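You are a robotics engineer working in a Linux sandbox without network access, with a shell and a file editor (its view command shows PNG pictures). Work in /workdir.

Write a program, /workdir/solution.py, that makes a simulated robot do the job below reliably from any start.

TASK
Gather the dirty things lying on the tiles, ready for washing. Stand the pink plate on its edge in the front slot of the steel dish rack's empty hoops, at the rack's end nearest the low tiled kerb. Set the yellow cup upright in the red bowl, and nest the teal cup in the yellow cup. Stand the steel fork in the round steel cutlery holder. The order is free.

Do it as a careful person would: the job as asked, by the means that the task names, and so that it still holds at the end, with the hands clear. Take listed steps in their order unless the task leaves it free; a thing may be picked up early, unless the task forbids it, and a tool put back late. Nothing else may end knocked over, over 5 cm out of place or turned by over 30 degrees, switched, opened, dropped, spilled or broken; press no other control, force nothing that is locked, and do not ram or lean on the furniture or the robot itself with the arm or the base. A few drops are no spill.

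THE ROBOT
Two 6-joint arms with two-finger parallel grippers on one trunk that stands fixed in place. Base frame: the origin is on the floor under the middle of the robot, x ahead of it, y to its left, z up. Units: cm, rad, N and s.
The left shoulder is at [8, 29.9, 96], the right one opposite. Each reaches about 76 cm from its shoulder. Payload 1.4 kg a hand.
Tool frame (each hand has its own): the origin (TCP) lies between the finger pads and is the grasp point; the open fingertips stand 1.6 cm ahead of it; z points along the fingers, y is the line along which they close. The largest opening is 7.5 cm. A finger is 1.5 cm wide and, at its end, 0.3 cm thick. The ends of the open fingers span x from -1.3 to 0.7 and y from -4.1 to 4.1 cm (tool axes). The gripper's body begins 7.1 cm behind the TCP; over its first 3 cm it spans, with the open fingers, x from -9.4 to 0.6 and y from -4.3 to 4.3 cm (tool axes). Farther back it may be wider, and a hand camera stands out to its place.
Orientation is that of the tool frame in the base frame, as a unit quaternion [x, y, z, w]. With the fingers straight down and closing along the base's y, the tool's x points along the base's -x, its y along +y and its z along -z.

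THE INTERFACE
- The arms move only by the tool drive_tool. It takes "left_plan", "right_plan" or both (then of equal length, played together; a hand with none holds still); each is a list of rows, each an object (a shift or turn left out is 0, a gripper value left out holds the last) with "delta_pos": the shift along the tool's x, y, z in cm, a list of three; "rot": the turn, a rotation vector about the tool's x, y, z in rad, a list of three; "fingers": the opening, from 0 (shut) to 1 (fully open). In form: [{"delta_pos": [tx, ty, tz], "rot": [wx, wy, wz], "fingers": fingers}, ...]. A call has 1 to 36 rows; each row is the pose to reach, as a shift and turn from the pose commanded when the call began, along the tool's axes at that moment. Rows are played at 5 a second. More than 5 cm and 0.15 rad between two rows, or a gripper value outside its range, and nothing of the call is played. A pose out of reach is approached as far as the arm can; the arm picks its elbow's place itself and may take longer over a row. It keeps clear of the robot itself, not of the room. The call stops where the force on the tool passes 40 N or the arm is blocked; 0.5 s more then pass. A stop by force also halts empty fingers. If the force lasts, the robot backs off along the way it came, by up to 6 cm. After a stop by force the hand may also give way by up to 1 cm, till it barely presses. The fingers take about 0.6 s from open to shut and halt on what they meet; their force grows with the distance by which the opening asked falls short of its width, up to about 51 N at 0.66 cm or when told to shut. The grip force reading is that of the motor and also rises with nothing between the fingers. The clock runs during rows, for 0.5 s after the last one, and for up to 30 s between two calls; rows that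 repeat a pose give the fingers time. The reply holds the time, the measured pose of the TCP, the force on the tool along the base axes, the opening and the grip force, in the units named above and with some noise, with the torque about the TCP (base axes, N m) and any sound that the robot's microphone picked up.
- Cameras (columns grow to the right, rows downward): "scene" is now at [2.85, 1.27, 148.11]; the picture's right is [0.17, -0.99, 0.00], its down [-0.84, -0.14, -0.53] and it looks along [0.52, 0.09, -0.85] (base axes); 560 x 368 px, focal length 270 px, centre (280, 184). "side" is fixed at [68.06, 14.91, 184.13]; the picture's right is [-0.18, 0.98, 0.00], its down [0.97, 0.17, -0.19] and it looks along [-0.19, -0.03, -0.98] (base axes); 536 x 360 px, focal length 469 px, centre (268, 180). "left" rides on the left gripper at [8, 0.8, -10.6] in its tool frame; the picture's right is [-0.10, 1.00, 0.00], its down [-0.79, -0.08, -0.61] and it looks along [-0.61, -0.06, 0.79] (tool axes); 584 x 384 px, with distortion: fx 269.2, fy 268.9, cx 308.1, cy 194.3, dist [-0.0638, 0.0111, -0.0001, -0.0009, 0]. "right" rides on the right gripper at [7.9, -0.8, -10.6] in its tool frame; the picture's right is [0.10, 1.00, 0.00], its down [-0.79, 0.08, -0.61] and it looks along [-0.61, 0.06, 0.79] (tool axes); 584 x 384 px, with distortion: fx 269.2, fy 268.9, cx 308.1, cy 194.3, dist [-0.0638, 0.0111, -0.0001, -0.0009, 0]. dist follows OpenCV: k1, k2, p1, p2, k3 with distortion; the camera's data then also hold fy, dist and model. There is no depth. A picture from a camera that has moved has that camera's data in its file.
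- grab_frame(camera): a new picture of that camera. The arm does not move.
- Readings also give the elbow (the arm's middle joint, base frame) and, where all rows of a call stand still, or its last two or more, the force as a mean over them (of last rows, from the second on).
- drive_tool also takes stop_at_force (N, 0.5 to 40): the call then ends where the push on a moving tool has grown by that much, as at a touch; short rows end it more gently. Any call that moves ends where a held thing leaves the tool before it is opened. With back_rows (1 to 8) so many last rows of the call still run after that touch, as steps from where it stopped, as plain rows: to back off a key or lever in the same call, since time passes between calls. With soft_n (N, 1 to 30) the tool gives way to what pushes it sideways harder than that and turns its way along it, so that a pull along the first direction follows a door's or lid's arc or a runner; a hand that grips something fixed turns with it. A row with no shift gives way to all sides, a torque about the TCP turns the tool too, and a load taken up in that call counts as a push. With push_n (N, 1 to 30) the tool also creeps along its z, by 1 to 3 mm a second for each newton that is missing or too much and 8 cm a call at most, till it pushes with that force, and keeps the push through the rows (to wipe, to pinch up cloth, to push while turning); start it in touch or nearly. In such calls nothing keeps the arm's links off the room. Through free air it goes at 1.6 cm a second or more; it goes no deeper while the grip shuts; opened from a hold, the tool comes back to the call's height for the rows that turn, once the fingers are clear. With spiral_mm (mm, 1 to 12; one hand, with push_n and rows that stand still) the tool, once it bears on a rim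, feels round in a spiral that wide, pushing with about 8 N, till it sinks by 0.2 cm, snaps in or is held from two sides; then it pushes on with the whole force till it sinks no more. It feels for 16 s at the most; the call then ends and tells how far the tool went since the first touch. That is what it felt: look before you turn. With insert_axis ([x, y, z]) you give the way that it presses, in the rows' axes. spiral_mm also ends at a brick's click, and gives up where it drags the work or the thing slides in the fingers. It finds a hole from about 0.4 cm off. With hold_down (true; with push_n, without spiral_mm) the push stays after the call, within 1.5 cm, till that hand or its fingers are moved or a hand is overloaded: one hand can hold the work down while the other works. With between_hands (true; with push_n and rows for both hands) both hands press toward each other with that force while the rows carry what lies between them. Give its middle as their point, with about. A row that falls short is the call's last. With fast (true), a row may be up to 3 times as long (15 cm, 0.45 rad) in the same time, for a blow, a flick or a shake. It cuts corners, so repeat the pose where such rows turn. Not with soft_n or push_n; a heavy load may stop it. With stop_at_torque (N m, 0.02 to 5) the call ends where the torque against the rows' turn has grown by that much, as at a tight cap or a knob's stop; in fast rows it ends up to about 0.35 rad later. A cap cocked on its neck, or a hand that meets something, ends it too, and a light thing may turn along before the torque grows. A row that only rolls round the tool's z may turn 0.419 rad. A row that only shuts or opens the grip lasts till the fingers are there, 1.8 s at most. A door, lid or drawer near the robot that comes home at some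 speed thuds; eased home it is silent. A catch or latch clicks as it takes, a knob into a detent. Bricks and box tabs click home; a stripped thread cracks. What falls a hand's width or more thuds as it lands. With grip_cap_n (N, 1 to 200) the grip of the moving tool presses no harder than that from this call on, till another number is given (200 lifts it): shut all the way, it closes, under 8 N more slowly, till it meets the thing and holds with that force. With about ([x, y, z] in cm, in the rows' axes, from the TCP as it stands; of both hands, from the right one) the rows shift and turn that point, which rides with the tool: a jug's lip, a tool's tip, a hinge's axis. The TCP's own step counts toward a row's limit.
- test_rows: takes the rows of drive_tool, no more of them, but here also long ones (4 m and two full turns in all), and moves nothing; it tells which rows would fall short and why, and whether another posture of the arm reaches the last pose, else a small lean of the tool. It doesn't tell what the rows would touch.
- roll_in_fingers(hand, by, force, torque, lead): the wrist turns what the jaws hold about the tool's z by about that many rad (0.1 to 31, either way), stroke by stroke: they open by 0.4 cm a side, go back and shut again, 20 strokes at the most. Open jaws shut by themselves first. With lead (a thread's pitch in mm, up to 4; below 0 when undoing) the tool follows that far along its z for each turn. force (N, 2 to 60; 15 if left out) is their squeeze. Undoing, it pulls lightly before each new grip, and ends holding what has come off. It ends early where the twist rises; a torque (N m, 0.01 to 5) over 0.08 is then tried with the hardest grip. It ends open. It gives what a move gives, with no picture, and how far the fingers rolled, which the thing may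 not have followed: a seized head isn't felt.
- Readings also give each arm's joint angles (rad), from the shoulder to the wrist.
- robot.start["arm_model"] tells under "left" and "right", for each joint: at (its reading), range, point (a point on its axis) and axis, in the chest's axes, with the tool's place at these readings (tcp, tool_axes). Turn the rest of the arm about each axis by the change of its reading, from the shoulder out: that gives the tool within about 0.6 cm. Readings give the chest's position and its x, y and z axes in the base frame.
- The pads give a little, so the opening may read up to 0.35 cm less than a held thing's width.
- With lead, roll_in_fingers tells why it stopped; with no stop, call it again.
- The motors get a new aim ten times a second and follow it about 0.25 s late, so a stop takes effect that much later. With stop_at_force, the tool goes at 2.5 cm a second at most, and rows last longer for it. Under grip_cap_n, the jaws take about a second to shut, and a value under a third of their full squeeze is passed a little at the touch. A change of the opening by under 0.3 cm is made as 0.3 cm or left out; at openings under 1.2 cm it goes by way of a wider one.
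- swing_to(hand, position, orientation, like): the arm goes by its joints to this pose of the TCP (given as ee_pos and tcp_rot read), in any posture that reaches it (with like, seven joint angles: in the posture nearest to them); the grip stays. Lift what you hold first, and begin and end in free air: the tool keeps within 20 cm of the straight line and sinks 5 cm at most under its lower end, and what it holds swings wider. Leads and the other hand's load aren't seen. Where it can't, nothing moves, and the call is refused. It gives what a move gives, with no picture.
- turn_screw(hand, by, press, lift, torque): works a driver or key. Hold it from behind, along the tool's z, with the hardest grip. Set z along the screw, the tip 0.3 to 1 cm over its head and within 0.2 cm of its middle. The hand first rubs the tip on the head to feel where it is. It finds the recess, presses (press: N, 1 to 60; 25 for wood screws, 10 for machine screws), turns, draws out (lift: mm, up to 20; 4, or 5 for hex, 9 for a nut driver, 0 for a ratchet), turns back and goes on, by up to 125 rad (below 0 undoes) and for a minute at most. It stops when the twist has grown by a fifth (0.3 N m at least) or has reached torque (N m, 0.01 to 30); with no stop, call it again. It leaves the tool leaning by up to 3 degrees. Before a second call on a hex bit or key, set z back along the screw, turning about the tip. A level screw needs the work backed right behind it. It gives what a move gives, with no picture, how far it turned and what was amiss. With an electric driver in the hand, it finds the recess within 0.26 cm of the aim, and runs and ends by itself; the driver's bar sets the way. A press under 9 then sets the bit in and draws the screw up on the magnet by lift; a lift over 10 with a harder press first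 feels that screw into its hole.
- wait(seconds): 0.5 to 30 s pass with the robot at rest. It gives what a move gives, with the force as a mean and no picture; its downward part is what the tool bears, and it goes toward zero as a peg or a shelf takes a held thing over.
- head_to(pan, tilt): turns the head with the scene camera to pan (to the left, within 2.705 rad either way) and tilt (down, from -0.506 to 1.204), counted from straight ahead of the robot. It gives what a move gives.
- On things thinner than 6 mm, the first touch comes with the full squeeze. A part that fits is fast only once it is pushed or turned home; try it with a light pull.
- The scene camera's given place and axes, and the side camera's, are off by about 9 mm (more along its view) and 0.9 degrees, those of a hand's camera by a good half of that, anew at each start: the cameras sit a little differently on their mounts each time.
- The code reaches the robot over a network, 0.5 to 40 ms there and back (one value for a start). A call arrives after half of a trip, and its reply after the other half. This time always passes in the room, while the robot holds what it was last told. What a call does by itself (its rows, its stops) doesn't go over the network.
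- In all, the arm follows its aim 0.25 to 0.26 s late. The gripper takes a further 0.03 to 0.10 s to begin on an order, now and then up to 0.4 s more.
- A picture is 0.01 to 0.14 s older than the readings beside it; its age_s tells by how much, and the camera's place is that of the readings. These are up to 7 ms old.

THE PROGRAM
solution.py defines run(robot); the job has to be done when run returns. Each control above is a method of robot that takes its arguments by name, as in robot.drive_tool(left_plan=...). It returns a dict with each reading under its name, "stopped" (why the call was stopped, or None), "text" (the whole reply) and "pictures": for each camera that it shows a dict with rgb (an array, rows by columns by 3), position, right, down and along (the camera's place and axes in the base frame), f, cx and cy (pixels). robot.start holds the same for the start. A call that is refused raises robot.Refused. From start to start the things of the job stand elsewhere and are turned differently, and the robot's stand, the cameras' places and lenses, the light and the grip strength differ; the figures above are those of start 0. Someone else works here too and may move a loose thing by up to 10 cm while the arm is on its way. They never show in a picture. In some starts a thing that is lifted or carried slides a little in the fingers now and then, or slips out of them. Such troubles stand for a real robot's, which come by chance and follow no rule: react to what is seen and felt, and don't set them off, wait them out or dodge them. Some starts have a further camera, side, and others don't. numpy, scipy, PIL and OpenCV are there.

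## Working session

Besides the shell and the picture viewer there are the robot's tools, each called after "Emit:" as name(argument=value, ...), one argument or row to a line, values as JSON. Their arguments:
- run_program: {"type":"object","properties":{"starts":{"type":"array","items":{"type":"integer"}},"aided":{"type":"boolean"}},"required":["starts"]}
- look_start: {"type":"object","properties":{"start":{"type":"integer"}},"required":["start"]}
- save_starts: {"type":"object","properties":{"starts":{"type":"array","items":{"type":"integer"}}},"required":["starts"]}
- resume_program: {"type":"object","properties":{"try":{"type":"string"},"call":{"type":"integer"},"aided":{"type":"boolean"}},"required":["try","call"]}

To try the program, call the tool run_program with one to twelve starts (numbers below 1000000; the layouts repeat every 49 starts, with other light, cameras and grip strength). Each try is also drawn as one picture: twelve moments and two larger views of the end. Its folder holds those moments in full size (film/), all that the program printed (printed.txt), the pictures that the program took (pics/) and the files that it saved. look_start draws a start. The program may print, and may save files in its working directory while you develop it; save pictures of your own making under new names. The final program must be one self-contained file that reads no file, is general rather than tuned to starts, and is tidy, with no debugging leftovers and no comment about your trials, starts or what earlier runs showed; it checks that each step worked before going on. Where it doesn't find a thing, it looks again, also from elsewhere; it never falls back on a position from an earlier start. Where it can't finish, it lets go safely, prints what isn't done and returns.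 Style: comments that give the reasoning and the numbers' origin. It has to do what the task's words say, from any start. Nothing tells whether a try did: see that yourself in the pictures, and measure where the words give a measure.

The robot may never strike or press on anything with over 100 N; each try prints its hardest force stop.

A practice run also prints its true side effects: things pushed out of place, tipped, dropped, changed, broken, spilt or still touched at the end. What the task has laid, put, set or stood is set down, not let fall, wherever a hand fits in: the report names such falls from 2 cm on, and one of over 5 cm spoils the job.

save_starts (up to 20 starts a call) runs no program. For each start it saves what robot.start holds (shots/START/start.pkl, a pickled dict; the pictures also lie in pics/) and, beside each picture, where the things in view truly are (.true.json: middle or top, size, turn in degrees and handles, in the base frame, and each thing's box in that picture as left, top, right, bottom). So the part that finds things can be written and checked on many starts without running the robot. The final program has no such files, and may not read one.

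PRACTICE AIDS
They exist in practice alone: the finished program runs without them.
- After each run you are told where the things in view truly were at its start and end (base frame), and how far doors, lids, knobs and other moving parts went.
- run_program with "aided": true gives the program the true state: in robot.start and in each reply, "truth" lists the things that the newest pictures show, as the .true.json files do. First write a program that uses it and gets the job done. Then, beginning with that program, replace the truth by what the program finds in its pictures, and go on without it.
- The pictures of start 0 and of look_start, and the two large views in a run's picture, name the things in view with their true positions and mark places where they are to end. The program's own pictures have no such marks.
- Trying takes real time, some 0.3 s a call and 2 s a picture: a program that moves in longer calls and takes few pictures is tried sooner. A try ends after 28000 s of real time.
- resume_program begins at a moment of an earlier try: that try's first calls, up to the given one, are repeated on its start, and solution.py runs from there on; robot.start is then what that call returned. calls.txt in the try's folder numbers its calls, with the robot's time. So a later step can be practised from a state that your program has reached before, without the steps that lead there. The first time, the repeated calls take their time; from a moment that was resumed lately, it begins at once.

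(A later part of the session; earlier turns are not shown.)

```bash
cd /workdir; cat dev/dbg.py dev/e_drop.py dev/c_cups.py dev/build.sh dev/t_v.py dev/lib.py dev/fake.py dev/ed.py; ls runs
```

```text
# ---- experiment helpers ----
import pickle, time, traceback
np.set_printoptions(precision=2,suppress=True,linewidth=170)
_log=open('log.txt','w'); _views=[]
def log(*a): print(*a,file=_log,flush=True)
_print=print
def print(*a,**k):
    _print(*a,**k)
    if 'file' not in k: log('PRINT',*a)
def desc(P):
    return f"{P[:3,3]} z-axis {P[:3,2]} tilt {math.degrees(math.acos(max(-1,min(1,P[2,2])))):.1f}"
def _save(name,v,T,gap,place):
    d=dict(v.__dict__); d.pop('grey'); d.pop('hsv')
    with open('views.pkl','ab') as f: pickle.dump((name,d,T,gap,{t.name:t.pose for t in place.things},[(a.thing and a.thing.name,a.held,a.tool()) for a in place.arms]),f)
    _views.append(name); return len(_views)-1
_look=Arm.look
def _look2(self):
    v=_look(self); k=_save(self.name,v,self.tool(),self.gap,self.place); log('  look',k,self.name,'sd %.2f'%self.unsureness(self.q)); return v
Arm.look=_look2
_ov=Workplace.overview
def _ov2(self):
    v=_ov(self); log('  overview',_save('scene',v,None,None,self)); return v
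Workplace.overview=_ov2
def _notes(r): return [l for l in r['text'].split('\n') if any(w in l.lower() for w in('reach','sound','heard','thud','micro','left the'))] or ''
_play=Arm.play
def _play2(self,path,*a,**k):
    goal=self.tool(path[-1]); n=len(path)
    try: _play(self,path,*a,**k)
    finally:
        r=self.place.reading; T=self.tool()
        log(f"   t={r['t']:.1f} {self.name} {n} rows at",T[:3,3],'err',T[:3,3]-goal[:3,3],'%.1f deg'%(apart(T,goal)[1]/DEG),'F',np.array(r[self.name+'_force']),'gap',self.gap,r[self.name+'_grasp_force'],'slack %.2f'%slack(self.q),r['stopped'] or '',_notes(r))
Arm.play=_play2
_fing=Arm.fingers
def _fing2(self,gap,**k):
    _fing(self,gap,**k); r=self.place.reading; log(f"   t={r['t']:.1f} fingers",gap,'->',self.gap,r[self.name+'_grasp_force'],self.tool()[:3,3],'F',np.array(r[self.name+'_force']),r['stopped'] or '',_notes(r))
Arm.fingers=_fing2
def _wrap(cls,name,after=None):
    f=getattr(cls,name)
    def g(self,*a,**k):
        t0=time.process_time(); log(f'>{name}',*[getattr(x,'name','') for x in a])
        try: r=f(self,*a,**k)
        except Trouble as t: log(f'!{name}:',t); raise
        if after: after(self,r,*a)
        if time.process_time()-t0>3: log(f'<{name} cpu {time.process_time()-t0:.0f}s')
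        return r
    setattr(cls,name,g)
def _sv(self,r):
    for t in self.things: log('    ',t.name,None if t.pose is None else (t.pose[:3,3].round(1).tolist(),round(math.atan2(t.pose[1,0],t.pose[0,0])/DEG),round(math.acos(min(1,t.pose[2,2]))/DEG)),'PLACED' if t in self.placed else '')
_wrap(Workplace,'survey',_sv)
for _n in 'look_at move_fork draw_plate tip_up set_yellow nest_teal rack_plate stand_fork reach_for lift let_go back_out recover'.split(): _wrap(Job,_n)
_wrap(Job,'refit',lambda s,r,v,t:log('     ->',t.pose[:3,3],round(math.atan2(t.pose[1,0],t.pose[0,0])/DEG)))
_wrap(Job,'look_in_hand',lambda s,r,a:log('     held',untwist(a.held)[:3],a.held[:3,2],a.held[:3,0]))
_run=run
_last={}
_NAMES=('pink plate','red bowl','yellow cup','teal cup','fork','steel spoon holder')
def tlog(job,*names,r=None):
    r=r or job.robot.grab_frame(camera='side')
    for t in r.get('truth',[]):
        if t['name'] in (names or _NAMES) and 'centre' in t:
            c=carry(job.base,t['centre']); key=(*np.round(c*2),t.get('tilt'))
            if names or _last.get(t['name'])!=key:
                _last[t['name']]=key
                est=''
                for a in job.arms:
                    if a.thing and a.thing.name==t['name']:
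                        P=a.tool()@a.held; est=f'  IN HAND est-true {carry(P,getattr(a.thing,"middle",(0,0,1.1)))-c} est tilt {math.acos(P[2,2])/DEG:.0f}'
                log('      TRUE',t['name'],c,'tilt',t.get('tilt'),'yaw %.0f'%(t.get('yaw',0)+math.atan2(job.base[1,0],job.base[0,0])/DEG),t.get('foot_top_z'),est)
_init=Workplace.__init__
class _Spy:
    def __init__(s,robot,job): s.r=robot; s.job=job
    def __getattr__(s,n): return getattr(s.r,n)
    def grab_frame(s,camera):
        r=s.r.grab_frame(camera=camera)
        if s.job.base is not None and camera!='side': tlog(s.job,r=r)
        return r
def _init2(self,robot): _init(self,_Spy(robot,self))
Workplace.__init__=_init2
def run(robot):
    try: _run(robot)
    except BaseException: log(traceback.format_exc()); raise

_travel=Arm.travel; _dropped=set()
def _travel2(self,goal,gap=None):
    th=self.thing
    if th is not None and th.name in DROP and th.name not in _dropped:
        _dropped.add(th.name)
        path=self.route(self.q,goal,self.place.obstacles(self),self.gap)
        rng=np.random.default_rng(int(abs(self.place.robot.start['left_ee_pos'][0]*1000+self.place.robot.start['head pan, tilt'][0]*1e5))+len(_dropped)+SEED)
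        f=rng.uniform(*FRAC); n=max(2,int(round(f*len(path))))
        log('  DROPPING',th.name,n,'of',len(path),'from',carry(self.tool(path[n-1])@self.held,th.middle))
        self.play(path[:n]); self.fingers(self.gap+1.0)
        self.place.robot.wait(seconds=1.5); tlog(self.place,th.name)
        raise Trouble('dropped on purpose')
    _travel(self,goal,gap)
Arm.travel=_travel2
_wrap(Job,'turn_cup'); _wrap(Job,'check_fork')
def _skip(name,attr):
    def f(self): self.skipped=getattr(self,'skipped',set())|{attr}; raise _Done
    setattr(Job,name,f)
class _Done(BaseException): pass
_run3=run
def run(robot):
    try: _run3(robot)
    except _Done: pass
DROP={'yellow cup','teal cup'}; FRAC=(0.15,1.0); SEED=0
_skip('rack_plate','plate')
#!/bin/bash
# usage: build.sh [extra files]
cd /workdir; cat src/p[0-9]*.py "$@" > solution.py; python3 -c "import ast;ast.parse(open('solution.py').read())"; wc -l solution.py
from lib import *
def allthings():
    T=mk(); T['holder']=Round("cutlery holder",HOLDER_RINGS); T['fork']=Thing('fork',FORK_POINTS); T['fork'].hues=None
    return {t.name:t for t in T.values()}
def show(run,ks,cols=3,marks=True):
    V=views(run); TH=allthings(); ims=[]
    for k in ks:
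        v=V[k]; im=v.rgb.copy()
        if marks:
            P=dict(v.more[0])
            for n,h,T in v.more[1]:
                if n: P[n]=T@h
            for n,p in P.items():
                if p is not None:
                    cs,_=cv2.findContours(convex_mask(v,carry(p,TH[n].points)),cv2.RETR_LIST,cv2.CHAIN_APPROX_NONE); cv2.drawContours(im,cs,-1,(0,255,0),1)
        cv2.putText(im,f'{k} {v.cam}',(5,15),0,.5,(255,255,0),1); ims.append(im)
    sheet(ims,cols)
if __name__=='__main__': show(sys.argv[1],[int(a) for a in sys.argv[2:]],3 if len(sys.argv)>6 else 2)
import sys,pickle,glob,json,time,os
sys.path.insert(0,'/workdir/dev')
for f in sorted(glob.glob('/workdir/src/p[0-9]*.py')): exec(compile(open(f).read(),f,'exec'))
np.set_printoptions(precision=2,suppress=True,linewidth=170)
def load(i):
    s=pickle.load(open(f'/workdir/shots/{i}/start.pkl','rb'))
    T={}
    for f in glob.glob(f'/workdir/shots/{i}/pics/*.true.json'):
        for t in json.load(open(f))['things']: T[t['name']]=t
    return s,T
def trueroom(T):
    t=T['left front plate slot']; return inverse(shift(t['top'][0],t['top'][1])@turn(2,math.radians(t['yaw']+90)))
_C=None
def regview(i,cam='scene'):
    global _C
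    if _C is None: _C=pickle.load(open('/workdir/dev/cams.pkl','rb'))
    s,T=load(i); c=_C[(i,cam)]; G=shift(*c.t); G[:3,:3]=c.R
    return View(s['pictures'][cam]).at(G)
def views(run):
    out=[]; f=open(glob.glob(f'/workdir/runs/{run}*/views.pkl')[0],'rb')
    while True:
        try: L=pickle.load(f)
        except EOFError: return out
        for n,d,T,g,*more in (L if isinstance(L,list) else [L]):
            v=View.__new__(View); v.__dict__=d; v.toolpose=T; v.gap=g; v.cam=n; v.more=more
            v.grey=np.log(cv2.cvtColor(v.rgb,cv2.COLOR_RGB2GRAY).astype(np.float32)+12); v.hsv=cv2.split(cv2.cvtColor(v.rgb.astype(np.float32),cv2.COLOR_RGB2HSV)); out.append(v)
def mk():
    return dict(plate=Round("pink plate", PLATE_RINGS, (-55, -10), 0.24),bowl=Round("red bowl", BOWL_RINGS, (-10, 22), 0.45),yellow=Round("yellow cup", CUP_RINGS, (26, 65), 0.42),teal=Round("teal cup", CUP_RINGS, (160, 205), 0.28))
def overlay(v,items,text=''):
    im=v.rgb.copy()
    for th,P in items:
        if th.hues:
            cs,_=cv2.findContours(th.coloured(v),cv2.RETR_LIST,cv2.CHAIN_APPROX_NONE); cv2.drawContours(im,cs,-1,(0,0,255),1)
        if P is not None:
            cs,_=cv2.findContours(convex_mask(v,carry(P,th.points)),cv2.RETR_LIST,cv2.CHAIN_APPROX_NONE); cv2.drawContours(im,cs,-1,(0,255,0),1)
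    cv2.putText(im,text,(5,15),0,.5,(255,255,0),1); return im
def sheet(ims,cols=3,out='/workdir/m0.png',size=(584,384)):
    ims=[cv2.resize(i,size) if i.shape[1::-1]!=size else i for i in ims]
    while len(ims)%cols: ims.append(ims[0]*0)
    cv2.imwrite(out,np.vstack([np.hstack(ims[k:k+cols]) for k in range(0,len(ims),cols)])[...,::-1])
from lib import *
import lib
class FakeRobot:
    """ideal kinematic robot"""
    class Refused(Exception): pass
    def __init__(s,st): s.start=st; s.r=dict(st); s.rows=0; s.calls=0
    def drive_tool(s,left_plan=None,right_plan=None,**k):
        h,sd,rows=('left',1,left_plan) if left_plan else ('right',-1,right_plan)
        T=forward(sd,np.delete(s.r[h+'_joint angles'],2)); prev=T; s.r=dict(s.r); s.calls+=1
        for r in rows:
            P=T@twist(np.r_[r.get('delta_pos',[0]*3),r.get('rot',[0]*3)]); d=apart(P,prev); assert d[0]<5 and d[1]<.15,d; prev=P; s.rows+=1
            if 'fingers' in r: s.r[h+'_finger_gap']=max(.7,7.5*r['fingers']); s.r[h+'_grasp_force']=20
        s.r[h+'_joint angles']=np.insert(backward(sd,P),2,0); s.r['stopped']=None
        return s.r
    def head_to(s,**k): return s.r
def fakejob(i,cls=None):
    s,T=load(i); lib.fit_hand_camera=lambda v,g:(v.pose,1)
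    j=(cls or Job)(FakeRobot(s)); j.base=trueroom(T); j.T=T
    for th,ns in ((j.plate,['pink plate']),(j.bowl,['red bowl','dirty bowl']),(j.yellow,['yellow cup']),(j.teal,['teal cup']),(j.holder,['steel spoon holder','spoon holder'])):
        t=T[[n for n in ns if n in T][0]]; c=carry(j.base,t.get('centre') or t['top']); th.pose=shift(c[0],c[1],75)
    t=T['fork']; j.fork.pose=j.base@shift(t['centre'][0],t['centre'][1],75)@turn(2,t['yaw']*DEG)
    return j
def sub(f,a,b,n=1):
    f='/workdir/src/'+f; s=open(f).read(); assert s.count(a)>=1,(f,a); open(f,'w').write(s.replace(a,b,n))
def span(f,a,b,new):
    f='/workdir/src/'+f; s=open(f).read(); i=s.index(a); j=len(s) if b is None else s.index(b,i+1); open(f,'w').write(s[:i]+new+s[j:])
003_start1
004_start1
005_start27
005_start36
005_start39
005_start7
006_start25
007_start1
008_start1
009_start25
010_start1
011_start2
011_start3
011_start8
012_start0
012_start12
012_start13
012_start34
012_start36
012_start7
013_start1
013_start2
013_start4
013_start5
013_start6
013_start7
```

```bash
cd /workdir; wc -l runs/013*/log.txt; cut -c1-220 runs/013_start1/log.txt | head -150
```

```text
  167 runs/013_start1/log.txt
  269 runs/013_start2/log.txt
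  130 runs/013_start4/log.txt
  107 runs/013_start5/log.txt
  116 runs/013_start6/log.txt
  213 runs/013_start7/log.txt
 1002 total
>survey
   t=6.7 left 15 rows at [-59.59  43.24 102.29] err [ 0.17  0.24 -0.02] 0.5 deg F [1.5 4.2 1.1] gap 7.5 0.1 slack 0.09  
   t=10.9 right 17 rows at [-68.46 -55.58 102.25] err [-0.12  0.14 -0.06] 0.4 deg F [ 0.1  1.8 -0.8] gap 7.5 0.0 slack 0.09  
      TRUE pink plate [-26.88   5.77  76.7 ] tilt 0 yaw -6 [75.0, 78.5] 
      TRUE yellow cup [-29.24 -20.22  79.  ] tilt 0 yaw -78 [75.0, 83.0] 
      TRUE teal cup [-39.14 -14.04  79.  ] tilt 0 yaw 0 [75.0, 83.0] 
      TRUE fork [-53.56 -21.72  76.1 ] tilt 0 yaw 129 [75.0, 77.2] 
      TRUE red bowl [-50.88  13.68  78.2 ] tilt 0 yaw 91 [75.0, 81.5] 
  overview 0
     red bowl ([-50.1, 13.5, 75.0], -1, 0) 
     teal cup ([-38.0, -14.2, 75.0], -3, 0) 
     yellow cup ([-28.1, -20.2, 75.0], -8, 0) 
     pink plate ([-26.1, 5.8, 75.0], 0, 0) 
     cutlery holder ([-31.0, -32.6, 75.0], 0, 0) 
     fork ([-52.7, -21.6, 75.0], 131, 0) 
>set_yellow
   t=19.9 right 30 rows at [-35.54 -14.27  90.7 ] err [ 0.   -0.03 -0.07] 0.4 deg F [-6.7 -5.6 -1.8] gap 7.5 0.0 slack 0.22  
      TRUE teal cup [-38.57 -13.29  79.  ] tilt 0 yaw 0 [75.0, 83.0] 
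      TRUE steel spoon holder [-32.3 -32.4  80.8] tilt 0 yaw -4 [75.0, 86.5] 
  look 1 right sd 0.27
   t=23.0 right 8 rows at [-42.42 -18.95  88.76] err [ 0.22 -0.2  -0.38] 0.8 deg F [ 3.1  4.2 -1.2] gap 7.5 0.1 slack 0.45  
      TRUE teal cup [-34.17  -7.75  79.  ] tilt 0 yaw -2 [75.0, 83.0] 
  look 2 right sd 0.23
   t=26.7 right 15 rows at [-42.33 -22.75  90.95] err [-0.2   0.09  0.19] 1.3 deg F [-6.5 -3.6 -1.9] gap 7.5 0.1 slack 0.47  
  look 3 right sd 0.16
   t=28.3 right 4 rows at [-37.62 -13.22  90.85] err [ 0.34 -0.02  0.09] 0.7 deg F [-6.4 -5.9 -1.4] gap 7.5 0.0 slack 0.28  
  look 4 right sd 0.15
   t=29.6 right 3 rows at [-43.72  -7.57  90.1 ] err [-0.03 -0.02 -0.66] 1.8 deg F [7.  8.1 1.2] gap 7.5 0.0 slack 0.27  
  look 5 right sd 0.14
>reach_for right yellow cup 
   t=31.8 right 8 rows at [-28.63 -16.59  87.77] err [-0.1   0.1   0.07] 0.6 deg F [ 6.4  4.  -0.5] gap 4.0 0.0 slack 0.68  
  look 6 right sd 0.13
>refit  yellow cup
     -> [-28.34 -20.11  75.36] -7
   t=32.8 right 2 rows at [-28.58 -16.62  86.67] err [0.23 0.02 0.9 ] 1.2 deg F [-1.1 -0.9  1.8] gap 4.0 0.0 slack 0.70  
   t=33.5 right 1 rows at [-28.79 -16.63  86.03] err [0.01 0.02 0.27] 0.7 deg F [1.8 0.7 2. ] gap 4.0 0.1 slack 0.71  
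   t=34.2 right 1 rows at [-28.89 -16.74  85.54] err [-0.09 -0.1  -0.22] 0.2 deg F [-1.9 -1.3  1. ] gap 4.0 0.1 slack 0.71  
   t=34.9 right 1 rows at [-28.98 -16.68  85.49] err [-0.18 -0.04 -0.27] 0.4 deg F [-3.1 -2.8 -1.1] gap 4.0 0.1 slack 0.71  
   t=36.0 right 3 rows at [-28.54 -16.57  83.08] err [0.26 0.07 0.52] 0.3 deg F [ 0.5 -0.1  2.4] gap 4.0 0.0 slack 0.72  
   t=38.6 fingers 0 -> 0.41 23.9 [-28.67 -16.66  82.74] F [-1.1 -0.8  1.3]  
>lift right yellow cup 
   t=40.1 right 5 rows at [-28.89 -16.91  86.45] err [-0.21 -0.25 -1.29] 1.6 deg F [ 3.1  2.6 -3.5] gap 0.41 23.8 slack 0.68  
  DROPPING yellow cup 5 of 17 from [-28.27 -10.19  85.95]
   t=41.9 right 5 rows at [-30.37  -7.15  90.15] err [0.13 0.11 1.24] 1.8 deg F [-5.3 -3.6 -0.5] gap 0.41 23.9 slack 0.58  
   t=43.1 fingers 1.41 -> 1.41 0.1 [-30.34  -7.05  90.23] F [-3.5 -3.2 -0.5]  
      TRUE yellow cup [-23.28 -25.66  78.4 ] tilt 80 yaw 138 [72.7, 84.2]   IN HAND est-true [-4.79 15.69  8.89] est tilt 4
!set_yellow: dropped on purpose
PRINT yellow cup: dropped on purpose
>recover
>let_go right 
   t=46.2 fingers 3.91 -> 3.91 0.0 [-30.22  -6.96  90.24] F [1.  1.2 1.4]  
>back_out right
   t=47.8 right 5 rows at [-32.66  -8.58  94.7 ] err [ 0.24 -0.02 -0.66] 0.8 deg F [ 2.9  2.2 -0.2] gap 3.91 0.1 slack 0.58  
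>survey
   t=54.6 right 28 rows at [-66.24 -55.09 102.07] err [-0.07 -0.04  0.14] 0.3 deg F [-0.5  5.1 -4.3] gap 3.91 0.1 slack 0.08  
      TRUE yellow cup [-22.8 -25.9  78.4] tilt 80 yaw 136 [72.7, 84.2] 
      TRUE teal cup [-34.82  -7.09  79.  ] tilt 0 yaw 3 [75.0, 83.0] 
  overview 7
>look_at  
   t=62.5 right 30 rows at [-36.29 -14.76  98.27] err [-0.03 -0.22 -0.01] 0.4 deg F [-4.  -3.9 -2.9] gap 3.91 0.2 slack 0.45  
  look 8 right sd 0.12
>look_at  
   t=66.5 right 6 rows at [-28.3  -30.87  98.6 ] err [0.35 0.33 0.32] 1.0 deg F [-8.2 -3.5 -4.2] gap 3.91 0.1 slack 0.43  
  look 9 right sd 0.14
   t=75.3 right 26 rows at [-65.97 -54.99 101.84] err [ 0.17  0.11 -0.13] 0.7 deg F [-0.6  1.  -1.3] gap 3.91 0.1 slack 0.09  
     red bowl ([-50.1, 13.5, 75.0], -1, 0) 
     teal cup ([-33.7, -7.1, 75.0], 0, 0) 
     yellow cup ([-19.4, -22.5, 78.0], -155, 79) 
     pink plate ([-25.9, 6.0, 75.0], 0, 0) 
     cutlery holder ([-31.0, -32.6, 75.0], 0, 0) 
     fork ([-52.6, -21.7, 75.0], 129, 0) 
<survey cpu 7s
>set_yellow
>turn_cup yellow cup  
   t=86.8 left 34 rows at [-34.4  -10.88  89.92] err [0.07 0.05 0.19] 0.2 deg F [-6.4  7.7 -2.2] gap 7.5 0.1 slack 0.15  
  look 10 left sd 0.27
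   t=91.6 left 18 rows at [-33.81  -5.38  89.61] err [-0.21 -0.35 -0.12] 1.1 deg F [ 1.4 -2.   0.2] gap 7.5 0.1 slack 0.19  
  look 11 left sd 0.18
   t=95.5 left 16 rows at [-44.57  -6.72  87.76] err [ 0.33  0.22 -0.58] 1.5 deg F [ 3.2 -3.9 -1. ] gap 7.5 0.2 slack 0.57  
  look 12 left sd 0.25
   t=97.6 left 7 rows at [-35.6  -10.51  90.41] err [-0.23 -0.26  0.69] 1.5 deg F [-9.2 10.1 -2.4] gap 7.5 0.0 slack 0.23  
  look 13 left sd 0.14
>reach_for left yellow cup 
   t=100.2 left 8 rows at [-22.38 -18.33  83.73] err [ 0.06  0.05 -0.15] 0.6 deg F [ 4.3 -4.2 -0.5] gap 7.5 0.1 slack 0.58  
  look 14 left sd 0.16
>refit  yellow cup
     -> [-19.4  -21.98  78.16] -154
   t=101.5 left 3 rows at [-21.59 -19.57  82.1 ] err [0.07 0.37 0.19] 0.2 deg F [-7.9  6.6  2.1] gap 7.5 0.0 slack 0.53  
   t=102.2 left 1 rows at [-21.72 -19.98  81.9 ] err [-0.06 -0.04 -0.01] 0.4 deg F [-8.2  7.1  1.6] gap 7.5 0.1 slack 0.53  
   t=103.7 left 5 rows at [-20.04 -23.35  78.94] err [ 0.15 -0.13  0.49] 0.9 deg F [-6.5  6.2  2.1] gap 7.5 0.0 slack 0.40  
   t=105.8 fingers 0 -> 6.1 11.0 [-20.  -23.4  78.8] F [-1.6  2.4  1.7]  
>lift left yellow cup 
   t=107.5 left 5 rows at [-20.39 -22.82  81.27] err [-0.38  0.58 -2.53] 2.5 deg F [-6.7  7.2 -2.1] gap 5.98 20.4 slack 0.37  
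   t=111.6 left 15 rows at [-44.67  -0.11  82.94] err [ 0.33 -0.63  0.98] 2.0 deg F [-0.3 -0.7  1.7] gap 6.02 11.3 slack 0.79  
   t=113.5 left 7 rows at [-44.55  -0.34  78.94] err [ 0.45 -0.87  1.28] 2.5 deg F [-3.6  2.2 11.3] gap 6.0 10.9 slack 0.73  
   t=114.7 left 3 rows at [-44.67  -0.42  78.64] err [ 0.33 -0.95  0.98] 2.5 deg F [-6.5  6.7 18.9] gap 6.04 12.9 slack 0.73  
>let_go left 
   t=115.8 fingers 7.5 -> 7.48 0.1 [-45.33   0.82  76.62] F [1.4 0.1 4.5]  
>back_out left
   t=117.6 left 6 rows at [-45.85   3.95  81.25] err [-0.62  0.67 -0.85] 2.1 deg F [ 1.7 -1.9 -2.8] gap 7.5 0.1 slack 0.71  
   t=118.5 left 2 rows at [-45.19   3.35  82.07] err [ 0.04  0.07 -0.03] 0.7 deg F [-3.1  0.6 -3.1] gap 7.5 0.0 slack 0.73  
<turn_cup cpu 5s
<set_yellow cpu 6s
>survey
   t=121.8 left 14 rows at [-47.23  22.19 101.96] err [ 0.01 -0.08 -0.18] 1.3 deg F [-0.9  0.8 -3.8] gap 7.5 0.1 slack 0.09  
      TRUE yellow cup [-44.37  -3.85  78.4 ] tilt 82 yaw 40 [72.7, 84.0] 
  overview 15
>look_at  
   t=131.8 right 36 rows at [-42.87  -6.42  93.79] err [-0.03 -0.07  0.03] 0.3 deg F [-4.8 -7.8 -2.9] gap 3.91 0.0 slack 0.21  
  look 16 right sd 0.14
   t=142.5 right 37 rows at [-66.47 -54.92 101.86] err [-0.33  0.18 -0.12] 1.1 deg F [-2.5  3.6 -4.4] gap 3.91 0.1 slack 0.09  
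     red bowl ([-50.0, 13.5, 75.0], -2, 0) 
     teal cup ([-33.6, -7.2, 75.0], 2, 0) 
     yellow cup ([-45.5, -0.5, 78.7], -136, 86) 
     pink plate ([-25.9, 6.0, 75.0], 0, 0) 
     cutlery holder ([-31.0, -32.6, 75.0], 0, 0) 
     fork ([-52.7, -21.7, 75.0], 130, 0) 
<survey cpu 3s
>set_yellow
>turn_cup yellow cup  
>reach_for left yellow cup 
   t=148.6 left 13 rows at [-47.48  -3.21  86.54] err [0.53 0.02 0.61] 0.6 deg F [-2.5  4.8  1.4] gap 7.5 0.1 slack 0.70  
  look 17 left sd 0.13
>refit  yellow cup
     -> [-45.83  -0.44  78.64] -136
   t=149.8 left 3 rows at [-47.04  -2.79  83.29] err [ 0.02 -0.17  0.07] 0.6 deg F [-1.2  1.3  1.9] gap 7.5 0.2 slack 0.81  
   t=151.3 left 5 rows at [-45.05  -1.63  78.76] err [-0.02  0.07  0.01] 0.6 deg F [ 0.8 -0.5  2.3] gap 7.5 0.0 slack 0.84  
   t=153.1 fingers 0 -> 6.34 14.7 [-45.11  -1.44  78.54] F [-0.4 -0.6  1.7]  
>lift left yellow cup 
   t=154.6 left 5 rows at [-45.31  -1.04  82.77] err [-0.2   0.4  -0.77] 1.4 deg F [-0.4  0.  -2.1] gap 6.34 15.1 slack 0.81  
   t=156.7 left 8 rows at [-44.91   0.24  82.23] err [ 0.09 -0.28  0.27] 0.3 deg F [-0.4 -1.1  0.4] gap 6.34 14.9 slack 0.91  
   t=158.4 left 6 rows at [-44.78   0.3   78.4 ] err [ 0.22 -0.22  0.74] 1.2 deg F [ 1.9 -2.3  2. ] gap 6.34 15.0 slack 0.93  
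   t=159.3 left 2 rows at [-44.73  -0.01  78.24] err [ 0.27 -0.54  0.58] 1.5 deg F [-3.5  1.3  6.6] gap 6.32 15.0 slack 0.93  
>let_go left 
   t=160.7 fingers 7.5 -> 7.5 0.0 [-44.67  -0.13  78.32] F [-0.5 -1.6  0.7]  
>back_out left
   t=162.4 left 6 rows at [-45.38   1.91  82.61] err [-0.64  0.82 -1.59] 3.2 deg F [ 0.  -1.4 -2.2] gap 7.5 0.1 slack 0.92  
   t=163.3 left 2 rows at [-44.57   1.18  84.19] err [ 0.17  0.09 -0.  ] 0.4 deg F [-1.  -0.2 -3.7] gap 7.5 0.0 slack 0.91  
<set_yellow cpu 3s
>survey
   t=168.9 left 25 rows at [-58.19  41.01 101.57] err [ 0.24 -0.14 -0.54] 2.0 deg F [ 0.5 -0.3 -2.4] gap 7.5 0.0 slack 0.09  
      TRUE yellow cup [-49.18  -2.53  78.4 ] tilt 80 yaw 56 [73.9, 83.0] 
  overview 18
>look_at  
   t=178.0 right 36 rows at [-47.66  -5.1   93.85] err [-0.14 -0.06  0.09] 0.2 deg F [-1.6 -3.7 -1. ] gap 3.91 0.1 slack 0.27  
  look 19 right sd 0.14
   t=188.7 right 37 rows at [-66.46 -54.65 101.86] err [-0.4   0.44 -0.1 ] 1.3 deg F [-1.8  4.7 -4.4] gap 3.91 0.0 slack 0.09  
     red bowl ([-50.0, 13.5, 75.0], -2, 0) 
     teal cup ([-33.7, -7.1, 75.0], 2, 0) 
     yellow cup ([-47.4, 1.1, 78.1], -127, 76) 
```

```bash
cd /workdir; dev/build.sh dev/dbg.py
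```

```text
1773 solution.py
```

Emit:
run_program(
  starts=[34,16,9,63,66,69,71,80],
  aided=true,
)

```text
start 34: the program ran to its end; ended at 407 s after 238 calls; force stops 1, the hardest at 65 N; side effects: none; picture: runs/014_start34/film.png
truly, at the start (base frame, cm): pink plate middle [53.7, -37.0, 76.7], turned 146.0 degrees; left front plate slot top [68.7, -59.9, 84.5], turned -132.0 degrees; yellow cup middle [41.7, -53.1, 79.0], turned -132.0 degrees; dirty bowl top [39.7, -16.6, 76.0], turned 62.0 degrees; teal cup middle [23.5, -50.9, 79.0], turned 147.0 degrees; dirty cup top [41.7, -53.1, 75.6], turned -132.0 degrees; fork middle [9.2, -46.7, 76.1], turned -121.0 degrees; spoon holder top [22.4, -66.5, 75.4], turned 140.0 degrees; red bowl middle [39.7, -16.6, 78.2], turned 62.0 degrees; steel spoon holder middle [22.4, -66.5, 80.8], turned 140.0 degrees
truly, at the end (base frame, cm): pink plate middle [69.5, -60.8, 94.4], turned -121.0 degrees; left front plate slot top [68.7, -59.9, 84.5], turned -132.0 degrees; yellow cup middle [39.8, -16.6, 80.0], turned -133.0 degrees; dirty bowl top [39.7, -16.6, 76.0], turned 62.0 degrees; teal cup middle [39.8, -16.6, 84.5], turned -108.0 degrees; dirty cup top [39.8, -16.6, 76.6], turned -133.0 degrees; fork middle [20.1, -41.8, 75.9], turned -131.0 degrees; spoon holder top [22.4, -66.5, 75.4], turned 140.0 degrees; steel spoon holder middle [22.4, -66.5, 80.8], turned 140.0 degrees; steel wok turner middle [9.0, -85.2, 85.1], turned 160.0 degrees; blue scouring sponge middle [35.9, -72.2, 75.9]; big wash pot middle [-0.1, -82.1, 81.3], turned -145.0 degrees
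truly, parts that move: blue tap lever turns from 0 (shut) to 90 (open) degrees: 0 at the start, 0 to 0 on the way, 0 at the end
fork: the fingers missed the fork
fork: the fingers missed the fork
fork: the fingers missed the fork
fork: the fork is not where it was
fork: the fork is not where it was
fork: the fork is not where it was
fork: the fork is not where it was
Not done: fork

start 16: the program ran to its end; ended at 159 s after 99 calls; force stops 0; side effects: none; picture: runs/014_start16/film.png
truly, at the start (base frame, cm): pink plate middle [51.0, 40.8, 76.7], turned -100.0 degrees; left front plate slot top [78.7, 35.5, 84.5], turned -86.0 degrees; yellow cup middle [55.1, 20.6, 79.0], turned -86.0 degrees; dirty bowl top [28.4, 34.3, 76.0], turned 7.0 degrees; teal cup middle [33.8, 15.1, 79.0], turned 102.0 degrees; dirty cup top [55.1, 20.6, 75.6], turned -86.0 degrees; fork middle [24.5, 13.0, 76.1], turned 83.0 degrees; spoon holder top [49.9, 8.2, 75.4], turned -86.0 degrees; big wash pot middle [47.3, -29.7, 81.3], turned -99.0 degrees; red bowl middle [28.4, 34.3, 78.2], turned 7.0 degrees; steel wok turner middle [55.8, -25.3, 85.1], turned -154.0 degrees; blue tap lever middle [38.6, -41.2, 120.2], turned to 0.0 degrees (shut 0.0, open 90.0); steel spoon holder middle [49.9, 8.2, 80.8], turned -86.0 degrees
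truly, at the end (base frame, cm): pink plate middle [79.9, 35.4, 94.4], turned 105.0 degrees; left front plate slot top [78.7, 35.5, 84.5], turned -86.0 degrees; yellow cup middle [28.9, 34.3, 80.0], turned -119.0 degrees; dirty bowl top [28.4, 34.3, 76.0], turned 7.0 degrees; teal cup middle [29.0, 34.3, 85.0], turned -158.0 degrees; dirty cup top [28.9, 34.3, 76.6], turned -119.0 degrees; fork middle [46.6, 8.0, 84.1], turned 3.0 degrees; spoon holder top [49.9, 8.2, 75.4], turned -86.0 degrees; big wash pot middle [47.3, -29.7, 81.3], turned -99.0 degrees; steel wok turner middle [55.8, -25.3, 85.1], turned -154.0 degrees; red bowl middle [28.4, 34.3, 78.2], turned 7.0 degrees; blue tap lever middle [38.6, -41.2, 120.2], turned to 0.0 degrees (shut 0.0, open 90.0); white soap tub middle [49.1, -59.0, 107.6], turned 22.0 degrees
truly, parts that move: blue tap lever turns from 0 (shut) to 90 (open) degrees: 0 at the start, 0 to 0 on the way, 0 at the end
All four things are in their places.

start 9: the program ran to its end; ended at 265 s after 141 calls; force stops 0; side effects: none; picture: runs/014_start9/film.png
truly, at the start (base frame, cm): pink plate middle [55.3, 28.4, 76.7], turned -6.0 degrees; left front plate slot top [82.1, 23.1, 84.5], turned -83.0 degrees; yellow cup middle [59.2, 7.1, 79.0], turned -83.0 degrees; dirty bowl top [32.2, 24.4, 76.0], turned -89.0 degrees; teal cup middle [46.0, 1.1, 79.0], turned 94.0 degrees; dirty cup top [59.2, 7.1, 75.6], turned -83.0 degrees; fork middle [34.9, 0.9, 76.1], turned -92.0 degrees; spoon holder top [55.4, -13.4, 75.4], turned 166.0 degrees; big wash pot middle [53.9, -43.5, 81.3], turned -96.0 degrees; steel wok turner middle [62.2, -38.7, 85.1], turned -151.0 degrees; steel spoon holder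 middle [55.4, -13.4, 80.8], turned 166.0 degrees; red bowl middle [32.2, 24.4, 78.2], turned -89.0 degrees; blue scouring sponge middle [70.0, -9.7, 75.9]
truly, at the end (base frame, cm): pink plate middle [83.3, 23.0, 94.5], turned 118.0 degrees; left front plate slot top [82.1, 23.1, 84.5], turned -83.0 degrees; yellow cup middle [32.9, 24.5, 80.0], turned -155.0 degrees; dirty bowl top [32.2, 24.4, 76.0], turned -89.0 degrees; teal cup middle [32.9, 24.5, 84.5], turned 51.0 degrees; dirty cup top [32.9, 24.5, 76.6], turned -155.0 degrees; fork middle [53.6, -10.8, 84.0], turned -52.0 degrees; spoon holder top [55.4, -13.4, 75.4], turned 167.0 degrees; red bowl middle [32.2, 24.4, 78.2], turned -89.0 degrees
All four things are in their places.

start 63: the program ran to its end; ended at 240 s after 124 calls; force stops 0; side effects: none; picture: runs/014_start63/film.png
truly, at the start (base frame, cm): pink plate middle [52.8, 25.3, 76.7], turned -97.0 degrees; left front plate slot top [79.4, 19.2, 84.5], turned -90.0 degrees; yellow cup middle [50.4, 7.8, 79.0], turned 97.0 degrees; dirty bowl top [27.8, 23.9, 76.0], turned 91.0 degrees; teal cup middle [41.0, 8.1, 79.0], turned 89.0 degrees; dirty cup top [50.4, 7.8, 75.6], turned 97.0 degrees; fork middle [31.8, -13.1, 76.1], turned 33.0 degrees; spoon holder top [48.6, -5.3, 75.4], turned -16.0 degrees; steel wok turner middle [52.2, -39.7, 85.1], turned -158.0 degrees; big wash pot middle [43.4, -43.5, 81.3], turned -103.0 degrees; steel spoon holder middle [48.6, -5.3, 80.8], turned -16.0 degrees; blue scouring sponge middle [63.4, -11.9, 75.9]; red bowl middle [27.8, 23.9, 78.2], turned 91.0 degrees; old pipe offcut middle [75.0, -53.4, 74.8], turned -90.0 degrees
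truly, at the end (base frame, cm): pink plate middle [80.6, 18.9, 94.7], turned 77.0 degrees; left front plate slot top [79.4, 19.2, 84.5], turned -90.0 degrees; yellow cup middle [28.2, 23.7, 80.0], turned 73.0 degrees; dirty bowl top [27.8, 23.9, 76.0], turned 91.0 degrees; teal cup middle [28.2, 23.7, 84.5], turned -158.0 degrees; dirty cup top [28.2, 23.7, 76.6], turned 73.0 degrees; fork middle [45.7, -5.7, 83.8], turned 1.0 degrees; spoon holder top [48.5, -5.3, 75.4], turned -16.0 degrees; big wash pot middle [43.4, -43.5, 81.3], turned -103.0 degrees; steel wok turner middle [52.2, -39.7, 85.1], turned -158.0 degrees; red bowl middle [27.8, 23.9, 78.2], turned 91.0 degrees; steel spoon holder middle [48.5, -5.3, 80.8], turned -16.0 degrees
All four things are in their places.

start 66: the program ran to its end; ended at 268 s after 141 calls; force stops 0; side effects: none; picture: runs/014_start66/film.png
truly, at the start (base frame, cm): pink plate middle [45.5, 28.6, 76.7], turned -46.0 degrees; left front plate slot top [71.6, 44.0, 84.5], turned -46.0 degrees; yellow cup middle [58.0, 15.6, 79.0], turned -59.0 degrees; dirty bowl top [29.8, 13.3, 76.0], turned 38.0 degrees; teal cup middle [50.4, 8.7, 79.0], turned -134.0 degrees; dirty cup top [58.0, 15.6, 75.6], turned -59.0 degrees; fork middle [55.1, -12.3, 76.1], turned -75.0 degrees; spoon holder top [71.3, 1.8, 75.4], turned 138.0 degrees; plaster chip middle [28.6, 81.8, 75.1], turned 24.0 degrees
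truly, at the end (base frame, cm): pink plate middle [72.6, 44.8, 94.4], turned -103.0 degrees; left front plate slot top [71.6, 44.0, 84.5], turned -46.0 degrees; yellow cup middle [29.1, 14.8, 80.0], turned -146.0 degrees; dirty bowl top [29.8, 13.3, 76.0], turned 38.0 degrees; teal cup middle [29.1, 14.8, 84.5], turned -146.0 degrees; dirty cup top [29.1, 14.8, 76.6], turned -146.0 degrees; fork middle [68.3, 2.5, 83.9], turned -11.0 degrees; spoon holder top [71.3, 1.8, 75.4], turned 138.0 degrees
fork: the fingers missed the fork
All four things are in their places.

start 69: the program ran to its end; ended at 203 s after 123 calls; force stops 0; side effects: none; picture: runs/014_start69/film.png
truly, at the start (base frame, cm): pink plate middle [55.8, 20.2, 76.7], turned 96.0 degrees; left front plate slot top [81.7, 18.0, 84.5], turned -84.0 degrees; yellow cup middle [58.7, 2.2, 79.0], turned -84.0 degrees; dirty bowl top [31.2, 6.0, 76.0], turned 7.0 degrees; teal cup middle [46.1, -0.4, 79.0], turned 20.0 degrees; dirty cup top [58.7, 2.2, 75.6], turned -84.0 degrees; fork middle [36.3, -21.5, 76.1], turned -44.0 degrees; spoon holder top [54.0, -10.4, 75.4], turned -84.0 degrees; red bowl middle [31.2, 6.0, 78.2], turned 7.0 degrees; steel spoon holder middle [54.0, -10.4, 80.8], turned -84.0 degrees
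truly, at the end (base frame, cm): pink plate middle [82.1, 17.5, 95.1], turned -90.0 degrees; left front plate slot top [81.7, 18.0, 84.5], turned -84.0 degrees; yellow cup middle [30.9, 6.1, 80.0], turned -169.0 degrees; dirty bowl top [31.2, 6.0, 76.0], turned 7.0 degrees; teal cup middle [30.9, 6.1, 84.5], turned 11.0 degrees; dirty cup top [30.9, 6.1, 76.6], turned -169.0 degrees; fork middle [51.9, -12.6, 83.9], turned 44.0 degrees; spoon holder top [54.0, -10.4, 75.4], turned -84.0 degrees; big wash pot middle [52.8, -48.3, 81.3], turned -97.0 degrees
truly, parts that move: blue tap lever turns from 0 (shut) to 90 (open) degrees: 0 at the start, 0 to 0 on the way, 0 at the end
All four things are in their places.

start 71: the program ran to its end; ended at 265 s after 147 calls; force stops 0; side effects: none; picture: runs/014_start71/film.png
truly, at the start (base frame, cm): pink plate middle [48.0, 26.9, 76.7], turned -85.0 degrees; left front plate slot top [78.1, 22.9, 84.5], turned -85.0 degrees; yellow cup middle [54.8, 7.4, 79.0], turned -85.0 degrees; dirty bowl top [28.4, 22.0, 76.0], turned -85.0 degrees; teal cup middle [41.8, 7.9, 79.0], turned -69.0 degrees; dirty cup top [54.8, 7.4, 75.6], turned -85.0 degrees; fork middle [27.9, -4.3, 76.1], turned 138.0 degrees; spoon holder top [50.3, -6.6, 75.4], turned -23.0 degrees; big wash pot middle [48.2, -43.0, 81.3], turned -98.0 degrees; steel wok turner middle [56.7, -38.4, 85.1], turned -152.0 degrees; steel spoon holder middle [50.3, -6.6, 80.8], turned -23.0 degrees; blue scouring sponge middle [65.1, -9.6, 75.9]; red bowl middle [28.4, 22.0, 78.2], turned -85.0 degrees; blue tap lever middle [39.8, -54.7, 120.2], turned to 0.0 degrees (shut 0.0, open 90.0)
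truly, at the end (base frame, cm): pink plate middle [79.3, 22.9, 94.4], turned 120.0 degrees; left front plate slot top [78.1, 22.9, 84.5], turned -85.0 degrees; yellow cup middle [29.4, 23.0, 80.0], turned 23.0 degrees; dirty bowl top [28.4, 22.0, 76.0], turned -85.0 degrees; teal cup middle [29.3, 23.0, 84.9], turned -21.0 degrees; dirty cup top [29.4, 23.0, 76.6], turned 23.0 degrees; fork middle [49.6, -3.4, 84.1], turned -72.0 degrees; spoon holder top [50.3, -6.6, 75.4], turned -23.0 degrees; red bowl middle [28.4, 22.0, 78.2], turned -85.0 degrees; big wash pot middle [48.2, -43.1, 81.3], turned -97.0 degrees; white soap tub middle [50.8, -72.3, 107.6], turned 23.0 degrees
truly, parts that move: blue tap lever turns from 0 (shut) to 90 (open) degrees: 0 at the start, 0 to 0 on the way, 0 at the end
fork: the fingers missed the fork
fork: the fingers missed the fork
All four things are in their places.

start 80: the program ran to its end; ended at 178 s after 111 calls; force stops 0; side effects: none; picture: runs/014_start80/film.png
truly, at the start (base frame, cm): pink plate middle [54.0, -10.3, 76.7], turned 87.0 degrees; left front plate slot top [80.8, -14.3, 84.5], turned -87.0 degrees; yellow cup middle [56.9, -28.7, 79.0], turned -87.0 degrees; dirty bowl top [30.9, -8.4, 76.0], turned 14.0 degrees; teal cup middle [47.8, -31.1, 79.0], turned -2.0 degrees; dirty cup top [56.9, -28.7, 75.6], turned -87.0 degrees; fork middle [30.4, -32.1, 76.1], turned 115.0 degrees; spoon holder top [52.3, -49.5, 75.4], turned 69.0 degrees; red bowl middle [30.9, -8.4, 78.2], turned 14.0 degrees; steel spoon holder middle [52.3, -49.5, 80.8], turned 69.0 degrees
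truly, at the end (base frame, cm): pink plate middle [82.0, -14.4, 94.4], turned -138.0 degrees; left front plate slot top [80.8, -14.3, 84.5], turned -87.0 degrees; yellow cup middle [30.9, -8.1, 80.0], turned -54.0 degrees; dirty bowl top [30.9, -8.4, 76.0], turned 14.0 degrees; teal cup middle [30.9, -8.1, 84.8], turned 68.0 degrees; dirty cup top [30.9, -8.1, 76.6], turned -54.0 degrees; fork middle [51.6, -47.8, 83.3], turned -67.0 degrees; spoon holder top [52.3, -49.5, 75.4], turned 69.0 degrees
fork: the fingers missed the fork
All four things are in their places.
```

```bash
cd /workdir; for s in 66 71 80; do echo == $s; grep -n -A16 '>reach_for .* fork' runs/014_start$s/log.txt | grep -v 'TRUE [^f]' | cut -c1-170 | grep -v '^--' | sed 's/^[0-9]*[-:]//' | awk '/>lift|>recover/{print; skip=1} />reach_for/{skip=0} !skip'; done
```

```text
== 66
>reach_for right fork 
   t=170.5 right 21 rows at [-51.18 -29.42  84.77] err [ 0.18 -0.18  1.25] 1.8 deg F [-2.8 -1.6  1.2] gap 3.23 0.0 slack 0.50  
  look 18 right sd 0.14
>refit  fork
     -> [-50.44 -28.98  75.  ] -119
   t=172.7 right 8 rows at [-48.25 -23.95  78.51] err [-0.02 -0.04 -0.01] 0.6 deg F [-5.9 -5.4  1.2] gap 3.23 0.1 slack 0.39  
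   t=174.0 right 4 rows at [-48.41 -23.97  77.12] err [-0.18 -0.06  1.2 ] 1.2 deg F [-7.  -5.9  5.2] gap 3.26 0.4 slack 0.39  
   t=174.9 right 2 rows at [-48.42 -24.07  76.99] err [-0.19 -0.16  1.06] 2.1 deg F [-5.8 -4.1  8. ] gap 3.26 0.3 slack 0.38  
   t=176.1 fingers 0 -> 0.0 37.1 [-47.95 -23.85  76.46] F [-1.7  0.3  6.4]  
!stand_fork: the fingers missed the fork
PRINT fork: the fingers missed the fork
>recover
>reach_for right fork 
   t=196.6 right 26 rows at [-54.05 -32.1   84.51] err [-0.06  0.12  1.02] 1.0 deg F [-4.7 -1.5  0.6] gap 4.29 0.0 slack 0.51  
  look 20 right sd 0.13
>refit  fork
     -> [-49.26 -30.38  75.  ] -127
   t=198.9 right 8 rows at [-48.58 -29.05  78.54] err [0.15 0.09 0.04] 0.6 deg F [-8.4 -3.2  1. ] gap 4.29 0.1 slack 0.42  
   t=200.2 right 4 rows at [-48.54 -29.31  76.44] err [ 0.18 -0.17  0.54] 0.3 deg F [-1.7 -0.4  3.4] gap 4.29 0.0 slack 0.42  
   t=201.3 fingers 0 -> 0.7 55.3 [-48.09 -29.21  76.52] F [-5.3 -2.6  2.2]  
>lift right fork 
>reach_for left fork 
   t=225.6 left 21 rows at [-41.98 -11.38  84.3 ] err [-0.02 -0.18  0.81] 0.3 deg F [-9.   2.1  0.9] gap 3.23 0.0 slack 0.46  
  look 22 left sd 0.12
>refit  fork
     -> [-44.04 -12.19  75.  ] -150
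   t=227.5 left 6 rows at [-39.56  -9.56  78.24] err [-0.52 -0.2  -0.25] 0.4 deg F [-6.9  0.4  0.6] gap 3.23 0.1 slack 0.46  
   t=228.3 left 1 rows at [-38.92  -9.48  78.55] err [ 0.12 -0.13  0.06] 0.5 deg F [-3.8 -0.8  0.8] gap 3.23 0.1 slack 0.46  
   t=229.6 left 4 rows at [-38.79  -9.5   76.69] err [ 0.24 -0.15  0.79] 0.9 deg F [2.  0.7 4.1] gap 3.23 0.0 slack 0.46  
   t=231.1 fingers 0 -> 0.93 55.1 [-38.83  -9.46  76.69] F [-4.6  0.5  2.7]  
>lift left fork 
== 71
>reach_for right fork 
   t=146.9 right 14 rows at [-51.52 -24.36  82.94] err [-0.09 -0.23 -0.48] 1.4 deg F [ 5.5  1.8 -1.9] gap 3.23 0.1 slack 0.90  
  look 21 right sd 0.16
>refit  fork
     -> [-52.03 -22.76  75.  ] 134
   t=148.9 right 6 rows at [-48.51 -27.18  78.97] err [-0.11  0.05  0.55] 0.6 deg F [-3.1 -0.2  1.5] gap 3.23 0.0 slack 0.88  
   t=149.6 right 1 rows at [-48.31 -27.23  78.36] err [ 0.08  0.   -0.06] 0.2 deg F [-1.5 -1.1  3.4] gap 3.23 0.0 slack 0.88  
   t=150.9 right 4 rows at [-48.29 -27.2   77.06] err [0.11 0.04 1.24] 2.3 deg F [-4.5 -2.5  6.9] gap 3.23 0.0 slack 0.84  
   t=151.8 right 2 rows at [-48.32 -27.17  76.93] err [0.08 0.07 1.11] 2.5 deg F [-1.1 -6.3 14.6] gap 3.23 0.0 slack 0.84  
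   t=152.9 fingers 0 -> 0.0 38.9 [-48.24 -27.07  76.36] F [-0.1 -3.8 10.4]  
!stand_fork: the fingers missed the fork
PRINT fork: the fingers missed the fork
>recover
>reach_for right fork 
   t=168.8 right 23 rows at [-52.8  -21.79  83.48] err [-0.33 -0.63 -0.04] 1.0 deg F [-4.1 -1.4  1.6] gap 3.2 0.1 slack 0.86  
  look 23 right sd 0.13
>refit  fork
     -> [-51.52 -21.04  75.  ] 137
   t=170.9 right 7 rows at [-47.68 -25.16  78.68] err [ 0.1  -0.04  0.16] 0.2 deg F [-6.   0.   2.2] gap 3.2 0.1 slack 0.91  
   t=172.2 right 4 rows at [-47.53 -24.97  77.06] err [0.26 0.14 1.14] 1.6 deg F [-2.  -2.2  7.7] gap 3.2 0.4 slack 0.91  
   t=173.1 right 2 rows at [-47.52 -24.99  77.01] err [0.26 0.13 1.09] 1.9 deg F [-1.2 -5.7 14.4] gap 3.2 0.1 slack 0.91  
   t=174.2 fingers 0 -> 0.0 43.4 [-47.56 -24.92  76.42] F [-1.3 -4.9  9.8]  
!stand_fork: the fingers missed the fork
PRINT fork: the fingers missed the fork
>recover
>reach_for right fork 
   t=195.9 right 34 rows at [-53.41 -17.13  83.88] err [-0.01 -0.41  0.18] 0.8 deg F [-3.7 -3.6  0.6] gap 3.2 0.1 slack 0.65  
  look 25 right sd 0.11
>refit  fork
     -> [-50.74 -18.42  75.  ] 144
   t=197.7 right 6 rows at [-49.84 -19.53  78.7 ] err [-0.72  0.06  0.  ] 1.0 deg F [-3.  -2.2  0.5] gap 3.2 0.1 slack 0.76  
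   t=198.4 right 1 rows at [-49.02 -19.55  78.57] err [ 0.1   0.04 -0.13] 0.2 deg F [-6.  -3.8  2.4] gap 3.2 0.1 slack 0.75  
<reach_for cpu 3s
   t=199.8 right 4 rows at [-48.77 -19.32  76.6 ] err [0.35 0.27 0.5 ] 0.6 deg F [0.5 0.  3.6] gap 3.2 0.2 slack 0.76  
   t=200.9 fingers 0 -> 0.78 57.1 [-48.95 -19.65  76.63] F [0.8 0.4 3.1]  
>lift right fork 
>reach_for left fork 
   t=227.2 left 26 rows at [-42.38 -19.84  83.53] err [0.42 0.64 0.03] 1.2 deg F [0.1 0.6 1.2] gap 3.26 0.0 slack 0.43  
  look 27 left sd 0.10
>refit  fork
     -> [-43.84 -22.28  75.  ] -120
   t=228.9 left 5 rows at [-41.07 -17.39  78.28] err [-0.1  -0.09 -0.22] 0.6 deg F [-3.8  0.7  1.4] gap 3.26 0.1 slack 0.54  
   t=229.6 left 1 rows at [-40.96 -17.42  78.34] err [ 0.   -0.12 -0.16] 0.2 deg F [-3.3  0.6  1.4] gap 3.26 0.1 slack 0.54  
   t=230.9 left 4 rows at [-40.49 -17.59  76.65] err [ 0.48 -0.3   0.75] 1.1 deg F [-2.   0.7  2.8] gap 3.26 0.7 slack 0.54  
   t=232.0 fingers 0 -> 0.95 57.1 [-40.7  -17.6   76.63] F [-0.8  0.6  2.7]  
>lift left fork 
== 80
>reach_for right fork 
   t=125.1 right 11 rows at [-51.3  -17.34  83.56] err [-0.15 -0.04  0.14] 0.7 deg F [-0.1 -0.6  1.2] gap 3.16 0.1 slack 0.57  
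  look 17 right sd 0.14
>refit  fork
     -> [-51.11 -15.58  75.  ] 113
   t=127.0 right 6 rows at [-49.3  -20.53  78.39] err [-0.07  0.51 -0.03] 1.0 deg F [0.  1.6 0.9] gap 3.16 0.2 slack 0.57  
   t=127.7 right 1 rows at [-49.19 -21.06  78.32] err [ 0.03 -0.03 -0.1 ] 0.3 deg F [-1.5  3.9  1.2] gap 3.16 0.1 slack 0.56  
   t=129.0 right 4 rows at [-49.15 -21.07  77.31] err [ 0.08 -0.04  1.49] 0.7 deg F [-2.3  0.6  7.9] gap 3.16 0.1 slack 0.59  
   t=129.9 right 2 rows at [-49.12 -21.12  77.2 ] err [ 0.11 -0.09  1.38] 2.2 deg F [-2.4 -2.7 13.1] gap 3.16 0.0 slack 0.59  
   t=131.0 fingers 0 -> 0.0 39.4 [-49.52 -20.99  76.6 ] F [-1.3 -3.7 10.7]  
!stand_fork: the fingers missed the fork
PRINT fork: the fingers missed the fork
>recover
>reach_for right fork 
   t=141.6 right 12 rows at [-49.87 -15.03  83.54] err [-0.16  0.05  0.12] 0.6 deg F [-4.4  1.2  1.8] gap 3.2 0.1 slack 0.59  
  look 19 right sd 0.12
>refit  fork
     -> [-49.89 -12.99  75.  ] 116
   t=143.6 right 6 rows at [-47.73 -17.92  78.38] err [ 0.05  0.43 -0.04] 0.8 deg F [-4.   3.5  2.1] gap 3.2 0.1 slack 0.60  
   t=144.3 right 1 rows at [-47.78 -18.27  78.32] err [ 0.    0.08 -0.1 ] 0.3 deg F [-1.   1.6  0.6] gap 3.2 0.0 slack 0.60  
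   t=145.6 right 4 rows at [-47.7  -18.41  77.29] err [ 0.08 -0.06  1.47] 1.0 deg F [-2.1  0.4  7.7] gap 3.2 0.0 slack 0.62  
   t=146.5 right 2 rows at [-47.65 -18.48  77.17] err [ 0.13 -0.13  1.35] 1.9 deg F [-2.2 -2.  13.6] gap 3.2 0.0 slack 0.61  
   t=147.8 fingers 0 -> 0.78 58.3 [-48.13 -18.43  76.72] F [ 0.2 -3.7  9. ]  
>lift right fork 
```

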